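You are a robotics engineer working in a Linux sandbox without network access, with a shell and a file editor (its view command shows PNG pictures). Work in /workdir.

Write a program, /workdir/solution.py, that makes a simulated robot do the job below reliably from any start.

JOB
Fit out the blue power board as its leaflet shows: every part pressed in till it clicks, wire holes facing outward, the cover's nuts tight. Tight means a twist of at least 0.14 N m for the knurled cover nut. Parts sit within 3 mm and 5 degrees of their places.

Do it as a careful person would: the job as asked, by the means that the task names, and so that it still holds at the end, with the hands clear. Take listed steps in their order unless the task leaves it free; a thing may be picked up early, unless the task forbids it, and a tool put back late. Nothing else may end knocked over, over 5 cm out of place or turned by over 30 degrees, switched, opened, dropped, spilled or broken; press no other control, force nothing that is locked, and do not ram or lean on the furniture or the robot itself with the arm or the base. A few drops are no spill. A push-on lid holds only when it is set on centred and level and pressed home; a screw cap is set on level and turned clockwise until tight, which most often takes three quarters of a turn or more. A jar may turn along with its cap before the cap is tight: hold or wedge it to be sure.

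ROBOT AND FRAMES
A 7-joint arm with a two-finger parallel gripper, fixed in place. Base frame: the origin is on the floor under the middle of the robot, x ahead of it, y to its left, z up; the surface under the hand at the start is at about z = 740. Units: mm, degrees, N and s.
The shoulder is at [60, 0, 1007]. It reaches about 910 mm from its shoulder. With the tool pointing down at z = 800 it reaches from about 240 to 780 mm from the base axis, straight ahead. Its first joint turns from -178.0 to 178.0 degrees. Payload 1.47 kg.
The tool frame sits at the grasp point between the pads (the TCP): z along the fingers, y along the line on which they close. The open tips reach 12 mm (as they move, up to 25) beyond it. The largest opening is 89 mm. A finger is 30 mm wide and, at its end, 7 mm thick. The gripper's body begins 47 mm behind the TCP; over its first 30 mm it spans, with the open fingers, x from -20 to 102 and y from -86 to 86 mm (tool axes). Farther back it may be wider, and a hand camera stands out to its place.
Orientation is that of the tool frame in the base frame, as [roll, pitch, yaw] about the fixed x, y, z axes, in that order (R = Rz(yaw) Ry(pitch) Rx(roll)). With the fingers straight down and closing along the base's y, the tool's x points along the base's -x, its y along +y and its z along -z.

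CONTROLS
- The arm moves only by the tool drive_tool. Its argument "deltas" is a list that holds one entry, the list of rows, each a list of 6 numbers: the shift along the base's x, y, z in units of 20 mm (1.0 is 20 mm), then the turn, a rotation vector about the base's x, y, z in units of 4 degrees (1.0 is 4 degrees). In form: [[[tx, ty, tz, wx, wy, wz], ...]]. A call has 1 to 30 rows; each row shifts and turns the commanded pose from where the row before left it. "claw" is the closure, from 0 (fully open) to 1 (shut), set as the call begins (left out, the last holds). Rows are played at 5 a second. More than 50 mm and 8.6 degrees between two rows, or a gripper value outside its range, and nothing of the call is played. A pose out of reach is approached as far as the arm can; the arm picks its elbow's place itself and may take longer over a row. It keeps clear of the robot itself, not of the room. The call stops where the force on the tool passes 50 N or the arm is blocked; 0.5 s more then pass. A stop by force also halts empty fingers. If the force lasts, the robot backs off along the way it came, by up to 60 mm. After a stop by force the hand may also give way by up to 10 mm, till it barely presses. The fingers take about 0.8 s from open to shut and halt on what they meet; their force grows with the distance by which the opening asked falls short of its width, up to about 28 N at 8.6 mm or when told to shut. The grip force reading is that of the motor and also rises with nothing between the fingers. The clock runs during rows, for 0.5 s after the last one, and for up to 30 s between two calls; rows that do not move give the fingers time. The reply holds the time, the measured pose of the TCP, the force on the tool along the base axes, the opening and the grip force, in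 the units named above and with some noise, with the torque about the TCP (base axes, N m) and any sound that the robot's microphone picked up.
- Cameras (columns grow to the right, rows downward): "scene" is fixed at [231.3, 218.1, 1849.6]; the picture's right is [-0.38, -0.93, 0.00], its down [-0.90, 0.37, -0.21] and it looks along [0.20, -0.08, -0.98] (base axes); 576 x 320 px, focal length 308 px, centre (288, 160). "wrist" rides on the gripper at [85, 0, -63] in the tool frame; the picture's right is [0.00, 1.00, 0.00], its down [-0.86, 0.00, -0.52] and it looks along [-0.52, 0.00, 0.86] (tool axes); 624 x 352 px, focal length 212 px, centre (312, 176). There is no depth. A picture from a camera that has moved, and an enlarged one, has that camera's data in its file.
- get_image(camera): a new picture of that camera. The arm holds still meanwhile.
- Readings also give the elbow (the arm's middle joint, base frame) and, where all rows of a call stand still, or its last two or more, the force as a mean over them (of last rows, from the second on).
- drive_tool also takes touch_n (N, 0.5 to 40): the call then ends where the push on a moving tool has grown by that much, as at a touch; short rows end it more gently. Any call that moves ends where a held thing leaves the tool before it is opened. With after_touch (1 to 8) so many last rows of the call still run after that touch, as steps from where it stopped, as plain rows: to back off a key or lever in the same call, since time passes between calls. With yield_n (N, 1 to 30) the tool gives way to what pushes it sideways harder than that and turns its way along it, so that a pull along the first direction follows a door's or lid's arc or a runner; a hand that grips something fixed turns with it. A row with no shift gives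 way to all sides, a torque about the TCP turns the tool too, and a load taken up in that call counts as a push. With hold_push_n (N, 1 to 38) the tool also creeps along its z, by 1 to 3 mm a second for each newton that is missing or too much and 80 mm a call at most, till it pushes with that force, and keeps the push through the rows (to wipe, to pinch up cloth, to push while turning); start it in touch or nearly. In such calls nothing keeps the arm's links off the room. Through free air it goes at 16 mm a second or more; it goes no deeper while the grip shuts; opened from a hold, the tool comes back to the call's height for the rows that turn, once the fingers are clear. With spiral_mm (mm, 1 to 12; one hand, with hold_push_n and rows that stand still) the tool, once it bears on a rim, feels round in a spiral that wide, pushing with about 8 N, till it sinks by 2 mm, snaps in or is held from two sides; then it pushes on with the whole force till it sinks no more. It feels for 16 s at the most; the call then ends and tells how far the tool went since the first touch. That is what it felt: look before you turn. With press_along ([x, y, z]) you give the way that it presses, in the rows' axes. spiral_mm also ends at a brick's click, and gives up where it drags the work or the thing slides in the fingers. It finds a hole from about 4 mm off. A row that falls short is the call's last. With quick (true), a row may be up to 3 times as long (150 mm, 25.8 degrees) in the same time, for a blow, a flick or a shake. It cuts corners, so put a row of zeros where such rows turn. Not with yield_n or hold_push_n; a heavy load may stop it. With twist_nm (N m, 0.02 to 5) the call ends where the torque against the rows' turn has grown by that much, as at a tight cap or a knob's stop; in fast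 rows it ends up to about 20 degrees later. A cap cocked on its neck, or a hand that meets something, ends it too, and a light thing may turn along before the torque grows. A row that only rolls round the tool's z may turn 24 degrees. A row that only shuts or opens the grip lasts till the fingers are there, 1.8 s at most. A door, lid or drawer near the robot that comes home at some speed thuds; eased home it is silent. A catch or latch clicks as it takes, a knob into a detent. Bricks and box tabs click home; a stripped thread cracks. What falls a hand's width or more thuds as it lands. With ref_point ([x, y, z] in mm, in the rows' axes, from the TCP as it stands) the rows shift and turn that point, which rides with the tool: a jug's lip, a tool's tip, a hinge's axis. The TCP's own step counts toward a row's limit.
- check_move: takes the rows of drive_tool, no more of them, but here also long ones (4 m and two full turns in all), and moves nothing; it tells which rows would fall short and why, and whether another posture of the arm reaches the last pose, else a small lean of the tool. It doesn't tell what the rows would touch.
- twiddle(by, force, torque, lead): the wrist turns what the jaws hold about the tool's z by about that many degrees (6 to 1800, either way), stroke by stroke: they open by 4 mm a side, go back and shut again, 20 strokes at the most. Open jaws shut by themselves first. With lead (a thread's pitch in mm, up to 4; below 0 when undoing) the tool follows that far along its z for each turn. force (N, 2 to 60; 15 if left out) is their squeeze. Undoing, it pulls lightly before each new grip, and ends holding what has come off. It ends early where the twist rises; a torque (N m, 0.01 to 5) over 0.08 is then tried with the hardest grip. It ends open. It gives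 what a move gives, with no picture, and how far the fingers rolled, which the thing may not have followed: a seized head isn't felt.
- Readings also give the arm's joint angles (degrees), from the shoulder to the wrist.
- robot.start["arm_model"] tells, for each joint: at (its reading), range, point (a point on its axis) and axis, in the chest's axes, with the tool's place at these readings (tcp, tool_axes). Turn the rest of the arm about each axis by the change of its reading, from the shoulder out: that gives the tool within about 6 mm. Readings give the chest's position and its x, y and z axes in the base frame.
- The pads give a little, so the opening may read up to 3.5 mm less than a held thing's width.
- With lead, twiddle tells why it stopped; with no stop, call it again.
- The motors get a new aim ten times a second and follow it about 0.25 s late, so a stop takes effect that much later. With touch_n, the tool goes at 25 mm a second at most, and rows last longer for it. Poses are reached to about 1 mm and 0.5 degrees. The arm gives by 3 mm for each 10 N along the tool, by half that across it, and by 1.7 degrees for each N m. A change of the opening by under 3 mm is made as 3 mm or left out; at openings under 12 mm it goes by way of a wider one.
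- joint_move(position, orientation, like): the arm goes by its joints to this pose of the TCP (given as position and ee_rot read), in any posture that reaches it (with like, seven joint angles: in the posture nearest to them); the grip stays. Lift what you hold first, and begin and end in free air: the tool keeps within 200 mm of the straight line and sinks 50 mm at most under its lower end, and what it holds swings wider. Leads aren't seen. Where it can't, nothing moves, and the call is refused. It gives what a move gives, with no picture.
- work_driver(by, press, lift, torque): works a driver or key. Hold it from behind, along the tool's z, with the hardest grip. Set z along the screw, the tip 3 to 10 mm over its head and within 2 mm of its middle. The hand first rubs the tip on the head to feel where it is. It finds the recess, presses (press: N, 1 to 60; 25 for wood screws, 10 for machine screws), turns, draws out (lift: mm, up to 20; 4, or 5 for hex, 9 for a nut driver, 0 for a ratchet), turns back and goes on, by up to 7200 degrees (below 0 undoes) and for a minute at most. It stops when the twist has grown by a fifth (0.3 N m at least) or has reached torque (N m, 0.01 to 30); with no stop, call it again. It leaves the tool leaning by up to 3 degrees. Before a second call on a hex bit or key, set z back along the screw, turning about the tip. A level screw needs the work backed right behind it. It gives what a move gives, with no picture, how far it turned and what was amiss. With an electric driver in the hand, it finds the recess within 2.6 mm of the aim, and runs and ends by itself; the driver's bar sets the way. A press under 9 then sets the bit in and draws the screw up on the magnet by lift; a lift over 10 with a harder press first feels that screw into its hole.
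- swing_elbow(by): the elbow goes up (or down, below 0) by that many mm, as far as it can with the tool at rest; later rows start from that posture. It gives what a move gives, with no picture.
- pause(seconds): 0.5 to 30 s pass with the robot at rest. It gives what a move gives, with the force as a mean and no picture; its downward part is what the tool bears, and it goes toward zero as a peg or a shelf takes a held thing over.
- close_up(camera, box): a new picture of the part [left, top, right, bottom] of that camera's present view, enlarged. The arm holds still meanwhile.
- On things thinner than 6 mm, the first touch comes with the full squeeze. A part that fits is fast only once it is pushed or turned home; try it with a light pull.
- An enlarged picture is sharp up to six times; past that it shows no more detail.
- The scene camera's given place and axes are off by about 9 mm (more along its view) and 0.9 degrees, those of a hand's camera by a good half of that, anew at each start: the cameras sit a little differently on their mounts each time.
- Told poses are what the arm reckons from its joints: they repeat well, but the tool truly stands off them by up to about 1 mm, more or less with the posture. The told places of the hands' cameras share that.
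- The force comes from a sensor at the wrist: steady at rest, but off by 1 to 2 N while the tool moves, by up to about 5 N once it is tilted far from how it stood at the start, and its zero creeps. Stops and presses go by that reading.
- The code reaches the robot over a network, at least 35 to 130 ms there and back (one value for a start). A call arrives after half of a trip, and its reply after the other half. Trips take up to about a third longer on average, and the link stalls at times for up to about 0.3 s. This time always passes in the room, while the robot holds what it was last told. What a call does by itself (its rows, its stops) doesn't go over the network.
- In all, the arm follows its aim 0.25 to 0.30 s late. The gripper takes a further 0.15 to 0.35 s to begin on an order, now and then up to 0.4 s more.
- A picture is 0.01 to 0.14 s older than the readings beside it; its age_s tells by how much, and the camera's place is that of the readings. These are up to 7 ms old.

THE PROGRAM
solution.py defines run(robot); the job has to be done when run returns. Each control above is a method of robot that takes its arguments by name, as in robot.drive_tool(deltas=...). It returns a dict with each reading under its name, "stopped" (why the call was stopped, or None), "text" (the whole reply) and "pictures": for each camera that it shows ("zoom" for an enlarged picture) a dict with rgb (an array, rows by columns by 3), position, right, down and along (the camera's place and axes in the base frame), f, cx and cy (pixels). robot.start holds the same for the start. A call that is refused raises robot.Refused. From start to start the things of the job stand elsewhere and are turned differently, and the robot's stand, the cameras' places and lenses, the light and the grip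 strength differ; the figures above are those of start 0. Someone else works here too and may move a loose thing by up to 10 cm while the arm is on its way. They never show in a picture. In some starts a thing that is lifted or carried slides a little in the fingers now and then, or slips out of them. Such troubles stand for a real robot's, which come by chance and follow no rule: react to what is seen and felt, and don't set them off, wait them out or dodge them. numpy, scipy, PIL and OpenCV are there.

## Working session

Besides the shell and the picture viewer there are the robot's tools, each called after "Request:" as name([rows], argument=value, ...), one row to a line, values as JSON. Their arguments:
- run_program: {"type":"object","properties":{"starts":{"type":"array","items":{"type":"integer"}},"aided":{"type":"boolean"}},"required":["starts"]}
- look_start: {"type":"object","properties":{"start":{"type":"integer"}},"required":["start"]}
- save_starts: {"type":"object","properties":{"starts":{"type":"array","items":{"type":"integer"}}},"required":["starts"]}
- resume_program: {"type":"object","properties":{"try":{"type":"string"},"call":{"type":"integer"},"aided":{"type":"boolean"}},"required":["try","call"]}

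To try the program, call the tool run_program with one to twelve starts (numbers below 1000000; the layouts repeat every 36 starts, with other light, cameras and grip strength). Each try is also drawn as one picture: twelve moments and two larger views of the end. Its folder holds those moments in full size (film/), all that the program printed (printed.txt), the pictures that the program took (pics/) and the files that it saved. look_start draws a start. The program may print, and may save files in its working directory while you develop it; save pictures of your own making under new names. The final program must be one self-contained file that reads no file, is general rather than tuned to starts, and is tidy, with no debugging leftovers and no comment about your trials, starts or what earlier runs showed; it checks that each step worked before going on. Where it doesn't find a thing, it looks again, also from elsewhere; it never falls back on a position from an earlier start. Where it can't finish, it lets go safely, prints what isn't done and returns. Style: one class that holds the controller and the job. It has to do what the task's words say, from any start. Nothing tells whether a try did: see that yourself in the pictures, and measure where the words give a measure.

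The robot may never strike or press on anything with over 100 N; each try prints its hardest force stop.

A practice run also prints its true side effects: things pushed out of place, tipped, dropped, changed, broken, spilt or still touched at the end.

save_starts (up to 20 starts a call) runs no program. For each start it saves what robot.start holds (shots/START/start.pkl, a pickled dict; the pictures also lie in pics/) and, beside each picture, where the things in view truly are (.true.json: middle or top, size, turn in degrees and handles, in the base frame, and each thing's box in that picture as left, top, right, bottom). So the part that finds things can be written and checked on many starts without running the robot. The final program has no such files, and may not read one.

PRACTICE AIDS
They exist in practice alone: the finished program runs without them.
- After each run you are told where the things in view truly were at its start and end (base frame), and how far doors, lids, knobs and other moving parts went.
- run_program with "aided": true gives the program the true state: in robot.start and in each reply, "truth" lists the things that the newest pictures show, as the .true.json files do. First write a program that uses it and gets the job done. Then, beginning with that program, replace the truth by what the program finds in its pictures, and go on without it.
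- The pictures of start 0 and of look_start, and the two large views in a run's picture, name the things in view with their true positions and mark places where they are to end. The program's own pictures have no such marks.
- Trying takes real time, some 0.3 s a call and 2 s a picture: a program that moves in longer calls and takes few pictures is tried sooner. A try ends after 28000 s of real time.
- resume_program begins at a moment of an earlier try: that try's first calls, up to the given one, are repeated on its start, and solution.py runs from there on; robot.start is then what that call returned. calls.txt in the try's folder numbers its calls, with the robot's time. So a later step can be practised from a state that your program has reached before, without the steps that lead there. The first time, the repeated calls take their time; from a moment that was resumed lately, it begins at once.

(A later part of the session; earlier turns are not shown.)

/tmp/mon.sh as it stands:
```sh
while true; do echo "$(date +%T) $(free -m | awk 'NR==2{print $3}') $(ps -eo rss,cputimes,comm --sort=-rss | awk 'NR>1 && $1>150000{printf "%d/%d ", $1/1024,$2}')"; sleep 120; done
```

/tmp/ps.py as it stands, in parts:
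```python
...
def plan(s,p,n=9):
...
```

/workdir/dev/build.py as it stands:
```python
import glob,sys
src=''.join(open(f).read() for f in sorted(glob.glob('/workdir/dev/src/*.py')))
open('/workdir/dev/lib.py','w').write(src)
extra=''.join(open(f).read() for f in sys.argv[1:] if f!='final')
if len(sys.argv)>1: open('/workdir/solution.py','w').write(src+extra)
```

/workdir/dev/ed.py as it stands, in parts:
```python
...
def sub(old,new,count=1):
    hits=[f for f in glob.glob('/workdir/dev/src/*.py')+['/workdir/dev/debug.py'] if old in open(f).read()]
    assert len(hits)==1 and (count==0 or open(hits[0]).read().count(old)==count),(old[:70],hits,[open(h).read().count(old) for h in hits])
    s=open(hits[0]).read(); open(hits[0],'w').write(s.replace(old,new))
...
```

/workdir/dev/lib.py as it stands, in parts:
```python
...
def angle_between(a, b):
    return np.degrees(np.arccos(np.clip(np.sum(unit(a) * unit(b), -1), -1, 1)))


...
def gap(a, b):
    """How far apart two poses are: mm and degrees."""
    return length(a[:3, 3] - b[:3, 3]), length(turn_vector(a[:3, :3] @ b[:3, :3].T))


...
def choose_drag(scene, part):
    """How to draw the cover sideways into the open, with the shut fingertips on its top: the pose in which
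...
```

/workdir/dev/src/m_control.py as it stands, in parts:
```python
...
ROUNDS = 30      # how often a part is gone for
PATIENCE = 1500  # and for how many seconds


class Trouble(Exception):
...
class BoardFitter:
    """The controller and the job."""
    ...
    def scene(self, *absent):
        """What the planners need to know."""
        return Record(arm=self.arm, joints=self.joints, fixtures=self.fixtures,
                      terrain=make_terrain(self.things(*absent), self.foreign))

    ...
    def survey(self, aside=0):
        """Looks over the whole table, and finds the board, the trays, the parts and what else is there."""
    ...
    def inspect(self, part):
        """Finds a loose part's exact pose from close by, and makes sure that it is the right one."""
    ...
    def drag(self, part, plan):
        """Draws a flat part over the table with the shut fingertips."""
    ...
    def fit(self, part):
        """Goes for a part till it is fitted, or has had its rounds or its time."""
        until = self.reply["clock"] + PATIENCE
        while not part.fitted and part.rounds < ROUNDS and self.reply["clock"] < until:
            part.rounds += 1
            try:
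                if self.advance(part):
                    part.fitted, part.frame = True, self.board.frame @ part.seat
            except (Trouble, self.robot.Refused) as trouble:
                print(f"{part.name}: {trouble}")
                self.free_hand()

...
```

View /tmp/a.png

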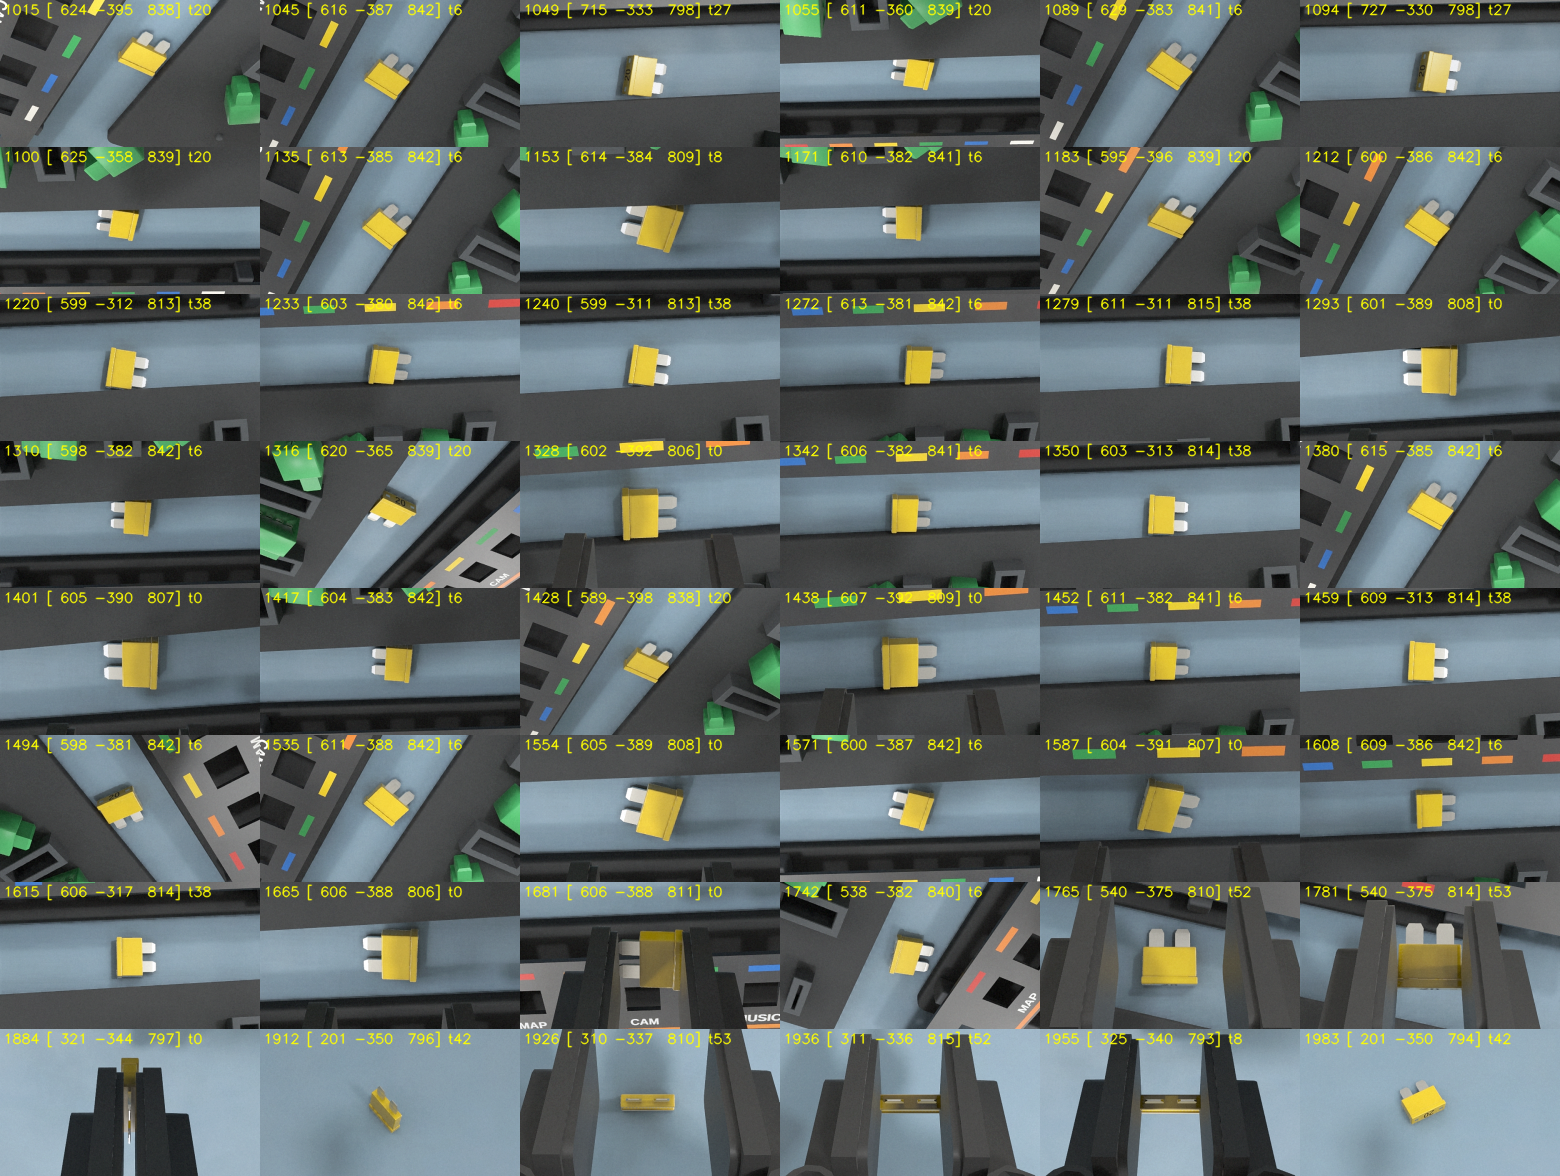

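```bash
cd /workdir/dev; python3 - <<'E'
from ed import *
sub('''PATIENCE = 1500  # and for how many seconds
''','''PATIENCE = 1500  # and for how many seconds
SHIFT = 5000     # the seconds after which no part is gone for any more
''')
sub('until = self.reply["clock"] + PATIENCE','until = min(self.reply["clock"] + PATIENCE, SHIFT)')
E
sed -i 's/^SHIFT = 5000     # the seconds after which no part is gone for any more/WORKDAY = 5000   # the seconds after which the job is given up/; s/+ PATIENCE, SHIFT)/+ PATIENCE, WORKDAY)/' src/m_control.py
cat > exp9.py <<'E'


import resource,time
def run(robot):
    t0=time.time(); s=BoardFitter(robot)
    def say(*a): print(f"[{s.reply['clock']:.0f}s real {time.time()-t0:.0f} cpu {time.process_time():.0f} rss {resource.getrusage(0).ru_maxrss//1024}]",*a,flush=True)
    s.survey(); say('missing',[p.name for p in s.parts if p.frame is None]); p=s.steps[1][0]
    try:
        s.inspect(p); a=p.frame; plan=choose_drag(s.scene(p),p)
        if plan:
            s.drag(p,plan); s.inspect(p); say('way',plan.way.round(),'went',(p.frame[:3,3]-a[:3,3]).round(1),'turned',round(gap(a,p.frame)[1],1),'tilt',round(angle_between(plan.tool[:3,2],-Z)))
        else: say('no plan')
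    except Trouble as e: say('trouble',e)
E
python3 build.py exp9.py; pkill -f mon.sh; (nohup bash -c 'while true; do echo "$(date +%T) $(free -m | awk "NR==2{print \$3,\$7}") $(ps -eo rss,cputimes,comm --sort=-rss | awk "NR>1 && \$1>150000{printf \"%d/%d \", \$1/1024,\$2}")"; sleep 30; done' > /tmp/mon.txt 2>&1 &)
```

```text
(no output)
```

Request:
run_program(starts=[182,186,188,189,190,198,168,157,169,174], aided=true)

```text
start 182: the program ran to its end; ended at 164 s after 109 calls; force stops 0; side effects: none; picture: runs/033_start182/film.png
truly, at the start (base frame, mm): blue power board middle [534.0, -25.0, 765.0], turned -89.0 degrees; clear fuse cover middle [679.0, 8.0, 747.0], turned -89.0 degrees; black relay middle [739.0, 114.0, 754.0], turned 101.0 degrees; grey relay middle [669.0, 142.0, 760.0], turned -67.0 degrees; yellow relay middle [490.0, 281.0, 760.0], turned 92.0 degrees; teal relay middle [685.0, 206.0, 760.0], turned 2.0 degrees; purple blade fuse middle [415.0, -47.0, 742.0], turned 119.0 degrees; orange blade fuse middle [737.0, -170.0, 742.0], turned 109.0 degrees; brown blade fuse middle [307.0, -168.0, 742.0], turned 128.0 degrees; red blade fuse middle [524.0, -282.0, 748.0], turned 93.0 degrees; blue blade fuse middle [664.0, -156.0, 742.0], turned -42.0 degrees; yellow blade fuse middle [313.0, -98.0, 742.0], turned 125.0 degrees; finned converter module middle [723.0, 280.0, 754.0], turned -34.0 degrees; round alarm buzzer middle [392.0, 162.0, 751.0], turned -7.0 degrees; six pole terminal middle [703.0, -154.0, 747.0], turned 13.0 degrees; two pole terminal middle [681.0, -269.0, 753.0], turned -81.0 degrees
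truly, at the end (base frame, mm): blue power board middle [534.0, -25.0, 765.0], turned -89.0 degrees; clear fuse cover middle [661.0, 9.0, 747.0], turned -89.0 degrees; black relay middle [739.0, 114.0, 754.0], turned 101.0 degrees; grey relay middle [669.0, 142.0, 760.0], turned -67.0 degrees; yellow relay middle [490.0, 281.0, 760.0], turned 92.0 degrees; teal relay middle [685.0, 206.0, 760.0], turned 2.0 degrees; purple blade fuse middle [415.0, -47.0, 742.0], turned 119.0 degrees; orange blade fuse middle [737.0, -170.0, 742.0], turned 109.0 degrees; brown blade fuse middle [307.0, -168.0, 742.0], turned 128.0 degrees; red blade fuse middle [524.0, -282.0, 748.0], turned 93.0 degrees; blue blade fuse middle [664.0, -156.0, 742.0], turned -42.0 degrees; yellow blade fuse middle [313.0, -98.0, 742.0], turned 125.0 degrees; finned converter module middle [723.0, 280.0, 754.0], turned -34.0 degrees; round alarm buzzer middle [392.0, 162.0, 751.0], turned -7.0 degrees; six pole terminal middle [703.0, -154.0, 747.0], turned 13.0 degrees; two pole terminal middle [681.0, -269.0, 753.0], turned -81.0 degrees
[112s real 376 cpu 78 rss 400] missing []
[164s real 417 cpu 81 rss 400] way [-20.  -0.   0.] went [-16.8  -0.1  -0. ] turned 0.0 tilt 0

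start 186: the program ran to its end; ended at 144 s after 99 calls; force stops 0; side effects: none; picture: runs/033_start186/film.png
truly, at the start (base frame, mm): blue power board middle [544.0, -21.0, 765.0], turned -93.0 degrees; clear fuse cover middle [688.0, -14.0, 747.0], turned -88.0 degrees; black relay middle [488.0, 210.0, 760.0], turned 82.0 degrees; grey relay middle [655.0, 195.0, 760.0], turned -4.0 degrees; yellow relay middle [631.0, 362.0, 754.0], turned -34.0 degrees; teal relay middle [543.0, 305.0, 754.0], turned 83.0 degrees; purple blade fuse middle [670.0, -319.0, 748.0], turned 87.0 degrees; orange blade fuse middle [542.0, -211.0, 758.0], turned -73.0 degrees; brown blade fuse middle [402.0, 26.0, 742.0], turned 29.0 degrees; red blade fuse middle [626.0, -338.0, 748.0], turned -82.0 degrees; blue blade fuse middle [684.0, -273.0, 748.0], turned -83.0 degrees; yellow blade fuse middle [643.0, -376.0, 742.0], turned -158.0 degrees; finned converter module middle [724.0, 139.0, 754.0], turned -151.0 degrees; round alarm buzzer middle [702.0, 293.0, 751.0], turned 74.0 degrees; six pole terminal middle [569.0, -296.0, 755.0], turned 79.0 degrees; two pole terminal middle [616.0, -304.0, 753.0], turned -136.0 degrees
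truly, at the end (base frame, mm): blue power board middle [544.0, -21.0, 765.0], turned -93.0 degrees; clear fuse cover middle [705.0, -13.0, 747.0], turned -87.0 degrees; grey relay middle [655.0, 195.0, 760.0], turned -4.0 degrees; purple blade fuse middle [670.0, -319.0, 748.0], turned 87.0 degrees; orange blade fuse middle [542.0, -211.0, 758.0], turned -73.0 degrees; brown blade fuse middle [402.0, 26.0, 742.0], turned 29.0 degrees; red blade fuse middle [626.0, -338.0, 748.0], turned -82.0 degrees; blue blade fuse middle [684.0, -273.0, 748.0], turned -83.0 degrees; yellow blade fuse middle [643.0, -376.0, 742.0], turned -158.0 degrees; finned converter module middle [724.0, 139.0, 754.0], turned -151.0 degrees; six pole terminal middle [569.0, -296.0, 755.0], turned 79.0 degrees; two pole terminal middle [616.0, -304.0, 753.0], turned -136.0 degrees; four pole terminal middle [720.0, -149.0, 747.0], turned -178.0 degrees; three pole terminal middle [749.0, -354.0, 747.0], turned -73.0 degrees; five pole terminal middle [428.0, -230.0, 747.0], turned 129.0 degrees; knurled cover nut middle [617.0, -232.0, 752.0], turned 57.0 degrees
[102s real 356 cpu 67 rss 373] missing []
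[144s real 394 cpu 70 rss 373] way [20.  1. -0.] went [16.5  1.1  0. ] turned 0.3 tilt 0

start 188: the program ran to its end; ended at 152 s after 107 calls; force stops 0; side effects: none; picture: runs/033_start188/film.png
truly, at the start (base frame, mm): blue power board middle [548.0, -12.0, 765.0], turned -90.0 degrees; clear fuse cover middle [671.0, -6.0, 747.0], turned -91.0 degrees; black relay middle [569.0, 356.0, 754.0], turned -115.0 degrees; grey relay middle [390.0, 309.0, 754.0], turned -159.0 degrees; yellow relay middle [610.0, 150.0, 760.0], turned -95.0 degrees; teal relay middle [711.0, 140.0, 754.0], turned 132.0 degrees; purple blade fuse middle [643.0, -162.0, 745.0], turned 99.0 degrees; orange blade fuse middle [645.0, -354.0, 742.0], turned 62.0 degrees; brown blade fuse middle [735.0, -105.0, 742.0], turned -94.0 degrees; red blade fuse middle [375.0, -28.0, 742.0], turned -46.0 degrees; blue blade fuse middle [425.0, -377.0, 742.0], turned -11.0 degrees; yellow blade fuse middle [374.0, -294.0, 742.0], turned -58.0 degrees; finned converter module middle [651.0, 327.0, 754.0], turned -88.0 degrees; round alarm buzzer middle [379.0, 223.0, 751.0], turned 66.0 degrees; six pole terminal middle [608.0, -173.0, 753.0], turned -117.0 degrees; two pole terminal middle [314.0, -275.0, 747.0], turned -163.0 degrees
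truly, at the end (base frame, mm): blue power board middle [548.0, -12.0, 765.0], turned -90.0 degrees; clear fuse cover middle [686.0, -7.0, 747.0], turned -91.0 degrees; black relay middle [569.0, 356.0, 754.0], turned -115.0 degrees; grey relay middle [390.0, 309.0, 754.0], turned -159.0 degrees; yellow relay middle [610.0, 150.0, 760.0], turned -95.0 degrees; teal relay middle [711.0, 140.0, 754.0], turned 132.0 degrees; purple blade fuse middle [643.0, -162.0, 745.0], turned 99.0 degrees; orange blade fuse middle [645.0, -354.0, 742.0], turned 62.0 degrees; brown blade fuse middle [735.0, -105.0, 742.0], turned -94.0 degrees; red blade fuse middle [375.0, -28.0, 742.0], turned -46.0 degrees; blue blade fuse middle [425.0, -377.0, 742.0], turned -11.0 degrees; yellow blade fuse middle [374.0, -294.0, 742.0], turned -58.0 degrees; finned converter module middle [651.0, 327.0, 754.0], turned -88.0 degrees; round alarm buzzer middle [379.0, 223.0, 751.0], turned 66.0 degrees; six pole terminal middle [608.0, -173.0, 753.0], turned -117.0 degrees; two pole terminal middle [314.0, -275.0, 747.0], turned -163.0 degrees
[105s real 328 cpu 59 rss 401] missing []
[152s real 372 cpu 62 rss 401] way [20. -0. -0.] went [15.  -0.2  0. ] turned 0.2 tilt 0

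start 189: the program ran to its end; ended at 163 s after 107 calls; force stops 0; side effects: none; picture: runs/033_start189/film.png
truly, at the start (base frame, mm): blue power board middle [543.0, 44.0, 765.0], turned -92.0 degrees; clear fuse cover middle [670.0, 80.0, 747.0], turned -89.0 degrees; black relay middle [328.0, 122.0, 754.0], turned 156.0 degrees; grey relay middle [558.0, 412.0, 754.0], turned -30.0 degrees; yellow relay middle [728.0, 338.0, 754.0], turned 66.0 degrees; teal relay middle [602.0, 296.0, 760.0], turned 69.0 degrees; purple blade fuse middle [417.0, -51.0, 742.0], turned -111.0 degrees; orange blade fuse middle [398.0, 95.0, 742.0], turned 151.0 degrees; brown blade fuse middle [344.0, -176.0, 742.0], turned -152.0 degrees; red blade fuse middle [741.0, -287.0, 742.0], turned -56.0 degrees; blue blade fuse middle [773.0, -275.0, 742.0], turned -118.0 degrees; yellow blade fuse middle [430.0, 138.0, 742.0], turned 34.0 degrees; finned converter module middle [393.0, 342.0, 754.0], turned -152.0 degrees; round alarm buzzer middle [426.0, 245.0, 751.0], turned 48.0 degrees; six pole terminal middle [744.0, -173.0, 747.0], turned 79.0 degrees; two pole terminal middle [595.0, -318.0, 747.0], turned -101.0 degrees
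truly, at the end (base frame, mm): blue power board middle [543.0, 44.0, 765.0], turned -92.0 degrees; clear fuse cover middle [696.0, 81.0, 747.0], turned -90.0 degrees; black relay middle [328.0, 122.0, 754.0], turned 156.0 degrees; grey relay middle [558.0, 412.0, 754.0], turned -30.0 degrees; teal relay middle [602.0, 296.0, 760.0], turned 69.0 degrees; purple blade fuse middle [417.0, -51.0, 742.0], turned -111.0 degrees; orange blade fuse middle [398.0, 95.0, 742.0], turned 151.0 degrees; brown blade fuse middle [344.0, -176.0, 742.0], turned -152.0 degrees; blue blade fuse middle [773.0, -275.0, 742.0], turned -118.0 degrees; yellow blade fuse middle [430.0, 138.0, 742.0], turned 34.0 degrees; finned converter module middle [393.0, 342.0, 754.0], turned -152.0 degrees; six pole terminal middle [744.0, -173.0, 747.0], turned 79.0 degrees; two pole terminal middle [595.0, -318.0, 747.0], turned -101.0 degrees; four pole terminal middle [653.0, -289.0, 753.0], turned 37.0 degrees; three pole terminal middle [746.0, -71.0, 747.0], turned 29.0 degrees; five pole terminal middle [410.0, -98.0, 747.0], turned -43.0 degrees
[112s real 356 cpu 68 rss 398] missing []
[163s real 401 cpu 71 rss 398] way [35.  0. -0.] went [28.1  0.3 -0.1] turned 0.2 tilt 0

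start 190: the program ran to its end; ended at 141 s after 101 calls; force stops 0; side effects: none; picture: runs/033_start190/film.png
truly, at the start (base frame, mm): blue power board middle [548.0, -12.0, 765.0], turned -90.0 degrees; clear fuse cover middle [660.0, -52.0, 747.0], turned -88.0 degrees; black relay middle [421.0, -162.0, 754.0], turned -102.0 degrees; grey relay middle [657.0, 217.0, 754.0], turned -34.0 degrees; yellow relay middle [404.0, 301.0, 759.0], turned -177.0 degrees; teal relay middle [443.0, 175.0, 760.0], turned -87.0 degrees; purple blade fuse middle [735.0, -30.0, 742.0], turned 12.0 degrees; orange blade fuse middle [700.0, -297.0, 745.0], turned 10.0 degrees; brown blade fuse middle [331.0, -196.0, 742.0], turned 105.0 degrees; red blade fuse middle [627.0, -336.0, 748.0], turned -154.0 degrees; blue blade fuse middle [605.0, -349.0, 746.0], turned -74.0 degrees; yellow blade fuse middle [584.0, -248.0, 748.0], turned -159.0 degrees; finned converter module middle [662.0, 141.0, 754.0], turned -165.0 degrees; round alarm buzzer middle [760.0, 291.0, 751.0], turned -87.0 degrees; six pole terminal middle [350.0, -110.0, 747.0], turned -12.0 degrees; two pole terminal middle [747.0, -314.0, 747.0], turned -164.0 degrees
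truly, at the end (base frame, mm): blue power board middle [548.0, -12.0, 765.0], turned -90.0 degrees; clear fuse cover middle [676.0, -51.0, 747.0], turned -87.0 degrees; black relay middle [421.0, -162.0, 754.0], turned -102.0 degrees; grey relay middle [657.0, 217.0, 754.0], turned -34.0 degrees; yellow relay middle [404.0, 301.0, 759.0], turned -177.0 degrees; teal relay middle [443.0, 175.0, 760.0], turned -87.0 degrees; purple blade fuse middle [735.0, -30.0, 742.0], turned 12.0 degrees; orange blade fuse middle [700.0, -297.0, 745.0], turned 10.0 degrees; brown blade fuse middle [331.0, -196.0, 742.0], turned 105.0 degrees; red blade fuse middle [627.0, -336.0, 748.0], turned -154.0 degrees; blue blade fuse middle [605.0, -349.0, 746.0], turned -74.0 degrees; yellow blade fuse middle [584.0, -248.0, 748.0], turned -159.0 degrees; finned converter module middle [662.0, 141.0, 754.0], turned -165.0 degrees; round alarm buzzer middle [760.0, 291.0, 751.0], turned -87.0 degrees; six pole terminal middle [350.0, -110.0, 747.0], turned -12.0 degrees; two pole terminal middle [747.0, -314.0, 747.0], turned -164.0 degrees
[98s real 318 cpu 52 rss 373] missing []
[141s real 362 cpu 56 rss 373] way [20.  1.  0.] went [16.2  1.5 -0. ] turned 0.7 tilt 0

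start 198: the program ran to its end; ended at 151 s after 104 calls; force stops 0; side effects: none; picture: runs/033_start198/film.png
truly, at the start (base frame, mm): blue power board middle [548.0, 88.0, 765.0], turned -90.0 degrees; clear fuse cover middle [667.0, 79.0, 747.0], turned -97.0 degrees; black relay middle [554.0, 312.0, 760.0], turned -178.0 degrees; grey relay middle [448.0, 313.0, 760.0], turned 52.0 degrees; yellow relay middle [665.0, 369.0, 754.0], turned 152.0 degrees; teal relay middle [711.0, 234.0, 754.0], turned -92.0 degrees; purple blade fuse middle [378.0, -8.0, 742.0], turned 132.0 degrees; orange blade fuse middle [464.0, -34.0, 742.0], turned -1.0 degrees; brown blade fuse middle [631.0, -244.0, 748.0], turned -90.0 degrees; red blade fuse middle [385.0, 75.0, 742.0], turned 62.0 degrees; blue blade fuse middle [731.0, -81.0, 742.0], turned 107.0 degrees; yellow blade fuse middle [360.0, -24.0, 742.0], turned -15.0 degrees; finned converter module middle [598.0, 456.0, 754.0], turned 46.0 degrees; round alarm buzzer middle [745.0, 179.0, 751.0], turned -112.0 degrees; six pole terminal middle [749.0, -185.0, 747.0], turned -122.0 degrees; two pole terminal middle [618.0, -117.0, 753.0], turned -46.0 degrees
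truly, at the end (base frame, mm): blue power board middle [548.0, 88.0, 765.0], turned -90.0 degrees; clear fuse cover middle [684.0, 77.0, 747.0], turned -97.0 degrees; black relay middle [554.0, 312.0, 760.0], turned -178.0 degrees; grey relay middle [448.0, 313.0, 760.0], turned 52.0 degrees; yellow relay middle [665.0, 369.0, 754.0], turned 152.0 degrees; teal relay middle [711.0, 234.0, 754.0], turned -92.0 degrees; purple blade fuse middle [378.0, -8.0, 742.0], turned 132.0 degrees; orange blade fuse middle [464.0, -34.0, 742.0], turned -1.0 degrees; brown blade fuse middle [631.0, -244.0, 748.0], turned -90.0 degrees; red blade fuse middle [385.0, 75.0, 742.0], turned 62.0 degrees; blue blade fuse middle [731.0, -81.0, 742.0], turned 107.0 degrees; yellow blade fuse middle [360.0, -24.0, 742.0], turned -15.0 degrees; finned converter module middle [598.0, 456.0, 754.0], turned 46.0 degrees; round alarm buzzer middle [745.0, 179.0, 751.0], turned -112.0 degrees; six pole terminal middle [749.0, -185.0, 747.0], turned -122.0 degrees; two pole terminal middle [618.0, -117.0, 753.0], turned -46.0 degrees
[105s real 347 cpu 66 rss 375] missing []
[151s real 384 cpu 69 rss 375] way [20. -2. -0.] went [17.  -2.3  0. ] turned 0.1 tilt 0

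start 168: the program ran to its end; ended at 120 s after 88 calls; force stops 0; side effects: none; picture: runs/033_start168/film.png
truly, at the start (base frame, mm): blue power board middle [612.0, 123.0, 765.0], turned -92.0 degrees; clear fuse cover middle [723.0, 138.0, 747.0], turned -90.0 degrees; black relay middle [608.0, 458.0, 758.0], turned 91.0 degrees; grey relay middle [785.0, 452.0, 754.0], turned -136.0 degrees; yellow relay middle [641.0, 304.0, 760.0], turned -84.0 degrees; teal relay middle [452.0, 70.0, 754.0], turned -160.0 degrees; purple blade fuse middle [801.0, -217.0, 742.0], turned -84.0 degrees; orange blade fuse middle [750.0, 33.0, 742.0], turned 156.0 degrees; brown blade fuse middle [711.0, -236.0, 742.0], turned -125.0 degrees; red blade fuse middle [421.0, 108.0, 742.0], turned -83.0 degrees; blue blade fuse middle [748.0, -157.0, 746.0], turned -10.0 degrees; yellow blade fuse middle [417.0, -74.0, 742.0], turned -178.0 degrees; finned converter module middle [393.0, 303.0, 754.0], turned -160.0 degrees; round alarm buzzer middle [423.0, 241.0, 751.0], turned 153.0 degrees; six pole terminal middle [389.0, -169.0, 747.0], turned 174.0 degrees; two pole terminal middle [502.0, 3.0, 747.0], turned -140.0 degrees
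truly, at the end (base frame, mm): blue power board middle [612.0, 123.0, 765.0], turned -92.0 degrees; clear fuse cover middle [723.0, 138.0, 747.0], turned -90.0 degrees; black relay middle [608.0, 458.0, 758.0], turned 91.0 degrees; grey relay middle [785.0, 452.0, 754.0], turned -136.0 degrees; yellow relay middle [641.0, 304.0, 760.0], turned -84.0 degrees; teal relay middle [452.0, 70.0, 754.0], turned -160.0 degrees; purple blade fuse middle [801.0, -217.0, 742.0], turned -84.0 degrees; orange blade fuse middle [750.0, 33.0, 742.0], turned 156.0 degrees; brown blade fuse middle [711.0, -236.0, 742.0], turned -125.0 degrees; red blade fuse middle [421.0, 108.0, 742.0], turned -83.0 degrees; blue blade fuse middle [748.0, -157.0, 746.0], turned -10.0 degrees; yellow blade fuse middle [417.0, -74.0, 742.0], turned -178.0 degrees; finned converter module middle [393.0, 303.0, 754.0], turned -160.0 degrees; round alarm buzzer middle [423.0, 241.0, 751.0], turned 153.0 degrees; six pole terminal middle [389.0, -169.0, 747.0], turned 174.0 degrees; two pole terminal middle [502.0, 3.0, 747.0], turned -140.0 degrees
[110s real 345 cpu 63 rss 404] missing []
[120s real 357 cpu 65 rss 404] no plan

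start 157: the program ran to its end; ended at 144 s after 105 calls; force stops 0; side effects: none; picture: runs/033_start157/film.png
truly, at the start (base frame, mm): blue power board middle [548.0, -12.0, 765.0], turned -90.0 degrees; clear fuse cover middle [673.0, 11.0, 747.0], turned -76.0 degrees; black relay middle [715.0, 154.0, 754.0], turned 52.0 degrees; grey relay middle [373.0, 230.0, 754.0], turned 165.0 degrees; yellow relay middle [562.0, 338.0, 754.0], turned 16.0 degrees; teal relay middle [359.0, 109.0, 754.0], turned 72.0 degrees; purple blade fuse middle [649.0, -300.0, 748.0], turned -46.0 degrees; orange blade fuse middle [662.0, -179.0, 748.0], turned 160.0 degrees; brown blade fuse middle [715.0, -230.0, 742.0], turned 133.0 degrees; red blade fuse middle [390.0, -10.0, 742.0], turned 77.0 degrees; blue blade fuse middle [691.0, -133.0, 742.0], turned 12.0 degrees; yellow blade fuse middle [716.0, -117.0, 742.0], turned 138.0 degrees; finned converter module middle [832.0, 231.0, 754.0], turned -67.0 degrees; round alarm buzzer middle [441.0, 102.0, 751.0], turned -100.0 degrees; six pole terminal middle [384.0, -137.0, 747.0], turned -31.0 degrees; two pole terminal middle [435.0, -354.0, 747.0], turned 102.0 degrees
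truly, at the end (base frame, mm): blue power board middle [548.0, -12.0, 765.0], turned -90.0 degrees; clear fuse cover middle [690.0, 15.0, 747.0], turned -76.0 degrees; black relay middle [715.0, 154.0, 754.0], turned 52.0 degrees; grey relay middle [373.0, 230.0, 754.0], turned 165.0 degrees; yellow relay middle [562.0, 338.0, 754.0], turned 16.0 degrees; teal relay middle [359.0, 109.0, 754.0], turned 72.0 degrees; purple blade fuse middle [649.0, -300.0, 748.0], turned -46.0 degrees; orange blade fuse middle [662.0, -179.0, 748.0], turned 160.0 degrees; brown blade fuse middle [715.0, -230.0, 742.0], turned 133.0 degrees; red blade fuse middle [390.0, -10.0, 742.0], turned 77.0 degrees; blue blade fuse middle [691.0, -133.0, 742.0], turned 12.0 degrees; yellow blade fuse middle [716.0, -117.0, 742.0], turned 138.0 degrees; round alarm buzzer middle [441.0, 102.0, 751.0], turned -100.0 degrees; six pole terminal middle [384.0, -137.0, 747.0], turned -31.0 degrees; two pole terminal middle [435.0, -354.0, 747.0], turned 102.0 degrees; four pole terminal middle [492.0, -354.0, 752.0], turned -42.0 degrees
[103s real 347 cpu 64 rss 404] missing []
[144s real 379 cpu 67 rss 404] way [19.  5. -0.] went [17.8  3.3 -0. ] turned 0.3 tilt 0

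start 169: the program ran to its end; ended at 154 s after 107 calls; force stops 0; side effects: none; picture: runs/033_start169/film.png
truly, at the start (base frame, mm): blue power board middle [548.0, -12.0, 765.0], turned -90.0 degrees; clear fuse cover middle [671.0, 4.0, 747.0], turned -82.0 degrees; black relay middle [729.0, 192.0, 754.0], turned 172.0 degrees; grey relay middle [622.0, 277.0, 764.0], turned 135.0 degrees; yellow relay middle [404.0, 180.0, 754.0], turned -54.0 degrees; teal relay middle [476.0, 340.0, 754.0], turned -59.0 degrees; purple blade fuse middle [585.0, -188.0, 748.0], turned -57.0 degrees; orange blade fuse middle [698.0, -321.0, 745.0], turned 6.0 degrees; brown blade fuse middle [399.0, -76.0, 742.0], turned 68.0 degrees; red blade fuse middle [793.0, -288.0, 742.0], turned 47.0 degrees; blue blade fuse middle [484.0, -332.0, 748.0], turned 43.0 degrees; yellow blade fuse middle [542.0, -314.0, 758.0], turned 66.0 degrees; finned converter module middle [779.0, 259.0, 754.0], turned 97.0 degrees; round alarm buzzer middle [667.0, -140.0, 751.0], turned -160.0 degrees; six pole terminal middle [475.0, -185.0, 753.0], turned 28.0 degrees; two pole terminal middle [355.0, -170.0, 747.0], turned 56.0 degrees
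truly, at the end (base frame, mm): blue power board middle [548.0, -12.0, 765.0], turned -90.0 degrees; clear fuse cover middle [690.0, 7.0, 747.0], turned -82.0 degrees; black relay middle [729.0, 192.0, 754.0], turned 172.0 degrees; grey relay middle [622.0, 277.0, 764.0], turned 135.0 degrees; yellow relay middle [404.0, 180.0, 754.0], turned -54.0 degrees; teal relay middle [476.0, 340.0, 754.0], turned -59.0 degrees; purple blade fuse middle [585.0, -188.0, 748.0], turned -57.0 degrees; orange blade fuse middle [698.0, -321.0, 745.0], turned 6.0 degrees; brown blade fuse middle [399.0, -76.0, 742.0], turned 68.0 degrees; red blade fuse middle [793.0, -288.0, 742.0], turned 47.0 degrees; blue blade fuse middle [484.0, -332.0, 748.0], turned 43.0 degrees; yellow blade fuse middle [542.0, -314.0, 758.0], turned 66.0 degrees; finned converter module middle [779.0, 259.0, 754.0], turned 97.0 degrees; round alarm buzzer middle [667.0, -140.0, 751.0], turned -160.0 degrees; six pole terminal middle [475.0, -185.0, 753.0], turned 28.0 degrees; two pole terminal middle [355.0, -170.0, 747.0], turned 56.0 degrees
[108s real 349 cpu 68 rss 416] missing []
[154s real 388 cpu 71 rss 416] way [20.  3.  0.] went [18.5  2.9  0. ] turned 0.6 tilt 0

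start 174: the program ran to its end; ended at 144 s after 102 calls; force stops 0; side effects: none; picture: runs/033_start174/film.png
truly, at the start (base frame, mm): blue power board middle [601.0, 151.0, 765.0], turned -90.0 degrees; clear fuse cover middle [749.0, 107.0, 747.0], turned -70.0 degrees; black relay middle [483.0, 273.0, 754.0], turned -90.0 degrees; grey relay middle [777.0, 260.0, 754.0], turned 156.0 degrees; yellow relay middle [679.0, 514.0, 754.0], turned -145.0 degrees; teal relay middle [567.0, 382.0, 760.0], turned 68.0 degrees; orange blade fuse middle [389.0, 91.0, 742.0], turned 6.0 degrees; brown blade fuse middle [666.0, -30.0, 748.0], turned 122.0 degrees; red blade fuse middle [422.0, 183.0, 742.0], turned 26.0 degrees; blue blade fuse middle [515.0, -176.0, 742.0], turned -8.0 degrees; yellow blade fuse middle [463.0, 79.0, 742.0], turned -60.0 degrees; finned converter module middle [428.0, 426.0, 754.0], turned -72.0 degrees; round alarm buzzer middle [467.0, 485.0, 751.0], turned 143.0 degrees; six pole terminal middle [818.0, -154.0, 747.0], turned 120.0 degrees; two pole terminal middle [448.0, -192.0, 747.0], turned -22.0 degrees; four pole terminal middle [401.0, -45.0, 747.0], turned -11.0 degrees
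truly, at the end (base frame, mm): blue power board middle [601.0, 151.0, 765.0], turned -90.0 degrees; clear fuse cover middle [764.0, 113.0, 747.0], turned -70.0 degrees; black relay middle [483.0, 273.0, 754.0], turned -90.0 degrees; grey relay middle [777.0, 260.0, 754.0], turned 156.0 degrees; yellow relay middle [679.0, 514.0, 754.0], turned -145.0 degrees; teal relay middle [567.0, 382.0, 760.0], turned 68.0 degrees; orange blade fuse middle [389.0, 91.0, 742.0], turned 6.0 degrees; brown blade fuse middle [666.0, -30.0, 748.0], turned 122.0 degrees; blue blade fuse middle [515.0, -176.0, 742.0], turned -8.0 degrees; yellow blade fuse middle [463.0, 79.0, 742.0], turned -60.0 degrees; finned converter module middle [428.0, 426.0, 754.0], turned -72.0 degrees; six pole terminal middle [818.0, -154.0, 747.0], turned 120.0 degrees; two pole terminal middle [448.0, -192.0, 747.0], turned -22.0 degrees; four pole terminal middle [401.0, -45.0, 747.0], turned -11.0 degrees; three pole terminal middle [447.0, -55.0, 747.0], turned -116.0 degrees; five pole terminal middle [710.0, -89.0, 753.0], turned 62.0 degrees
[102s real 300 cpu 53 rss 370] missing []
[144s real 340 cpu 56 rss 370] way [19.  7.  0.] went [15.2  5.6  0. ] turned 0.1 tilt 0
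```

```bash
cat /tmp/mon.txt | tail -22
```

```text
12:34:49 381 3602 
12:35:19 785 3198 160/0 160/0 160/0 
12:35:49 1759 2225 214/1 214/1 210/1 206/1 180/1 179/1 176/1 176/1 
12:36:19 2603 1380 306/11 306/13 305/11 303/4 298/4 271/9 255/3 224/2 200/1 200/1 
12:36:49 3117 867 373/17 371/16 337/19 320/17 307/10 303/5 302/9 301/10 301/5 300/8 
12:37:19 3311 672 367/16 366/17 365/15 361/14 353/26 346/24 346/21 314/23 305/11 294/10 
12:37:49 3407 577 370/22 367/23 360/16 354/27 353/32 347/20 346/29 345/21 345/30 304/16 
12:38:20 3466 517 375/22 370/28 367/29 354/33 353/38 351/27 347/26 347/22 346/35 345/36 
12:38:50 3393 591 370/33 367/35 354/39 353/44 351/33 347/32 347/28 346/40 317/28 310/42 
12:39:20 3385 598 370/39 367/41 351/39 349/34 348/38 345/34 338/47 337/45 332/48 307/46 
12:39:50 3325 659 367/48 351/46 349/41 347/50 345/40 339/46 339/54 337/51 313/53 305/45 
12:40:20 3381 602 367/56 366/57 357/54 348/48 345/49 342/49 339/60 339/49 338/54 329/56 
12:40:50 3405 579 365/53 361/62 359/52 359/58 358/60 348/62 345/60 339/61 322/57 309/56 
12:41:20 2845 1139 367/68 361/65 360/64 359/54 354/61 352/60 346/72 321/69 
12:41:50 2251 1733 370/65 367/70 367/67 361/68 321/79 321/70 
12:42:20 429 3555 
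```

```bash
cd /workdir/dev; python3 build.py final; awk 'length>120' src/*.py | head; cd /workdir; wc solution.py; OMP_NUM_THREADS=1 python3 -c "import solution; print('ok', hasattr(solution,'run'))"; grep -n -i -E "truth|debug|pickle|open\(|imwrite|exp9|\.save\(" solution.py | head -20; tail -30 solution.py; free -m
```

```text
  2712  17736 139794 solution.py
ok True
1906:def in_the_open(terrain, tools, opening, load=None):
1933:    good &= in_the_open(scene.terrain, tools, WIDEST) > 25
1949:    room = np.minimum(in_the_open(scene.terrain, tries, opening, load) - 15, 0)
1966:        room = min(in_the_open(scene.terrain, forward(arm, path)[0], opening, load).min(),
            except (Trouble, self.robot.Refused) as trouble:
                print(f"{part.name}: {trouble}")
                self.free_hand()

    def do_step(self, parts):
        """Fits the parts of one of the leaflet's steps, and tells whether all of them are in."""
        # The leaning hand needs the next socket empty, and its wrist is freer facing away from the base.
        inward = parts[0].shape is FUSE and self.board.frame[:2, 0] @ unit(self.board.frame[:2, 3]) < -0.5
        for part in parts[::-1] if inward else parts:
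            self.fit(part)
        return all(part.fitted for part in parts)

    def fit_out(self):
        """Works through the leaflet's steps in their order."""
        for aside in (0, 9, -9):
            try:
                if self.stale:
                    self.survey(aside)
            except (Trouble, self.robot.Refused) as trouble:
                print(f"While looking over the table: {trouble}")
        for parts in self.steps:
            if self.board.frame is None or not self.do_step(parts):
                break
        self.free_hand()
        left = [part.name for part in self.parts if not part.fitted]
        print("Not fitted: " + ", ".join(left) if left else "The board is fitted out.")


def run(robot):
    BoardFitter(robot).fit_out()
               total        used        free      shared  buff/cache   available
Mem:            3984         441        3178          13         628        3543
Swap:              0           0           0
```

```bash
cd /workdir; rm -rf dev/src_034; cp -r dev/src dev/src_034; cp solution.py dev/solution_034.py; grep -n "WORKDAY" solution.py; grep -n "^class \|^import\|^from" solution.py
```

```text
1980:WORKDAY = 5000   # the seconds after which the job is given up
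2677:        until = min(self.reply["clock"] + PATIENCE, WORKDAY)
2:from functools import lru_cache
3:from itertools import product
4:from types import SimpleNamespace as Record
6:import cv2
7:import numpy as np
8:from scipy import ndimage
9:from scipy.optimize import linear_sum_assignment
10:from scipy.spatial.transform import Rotation
1983:class Trouble(Exception):
1987:class BoardFitter:
```

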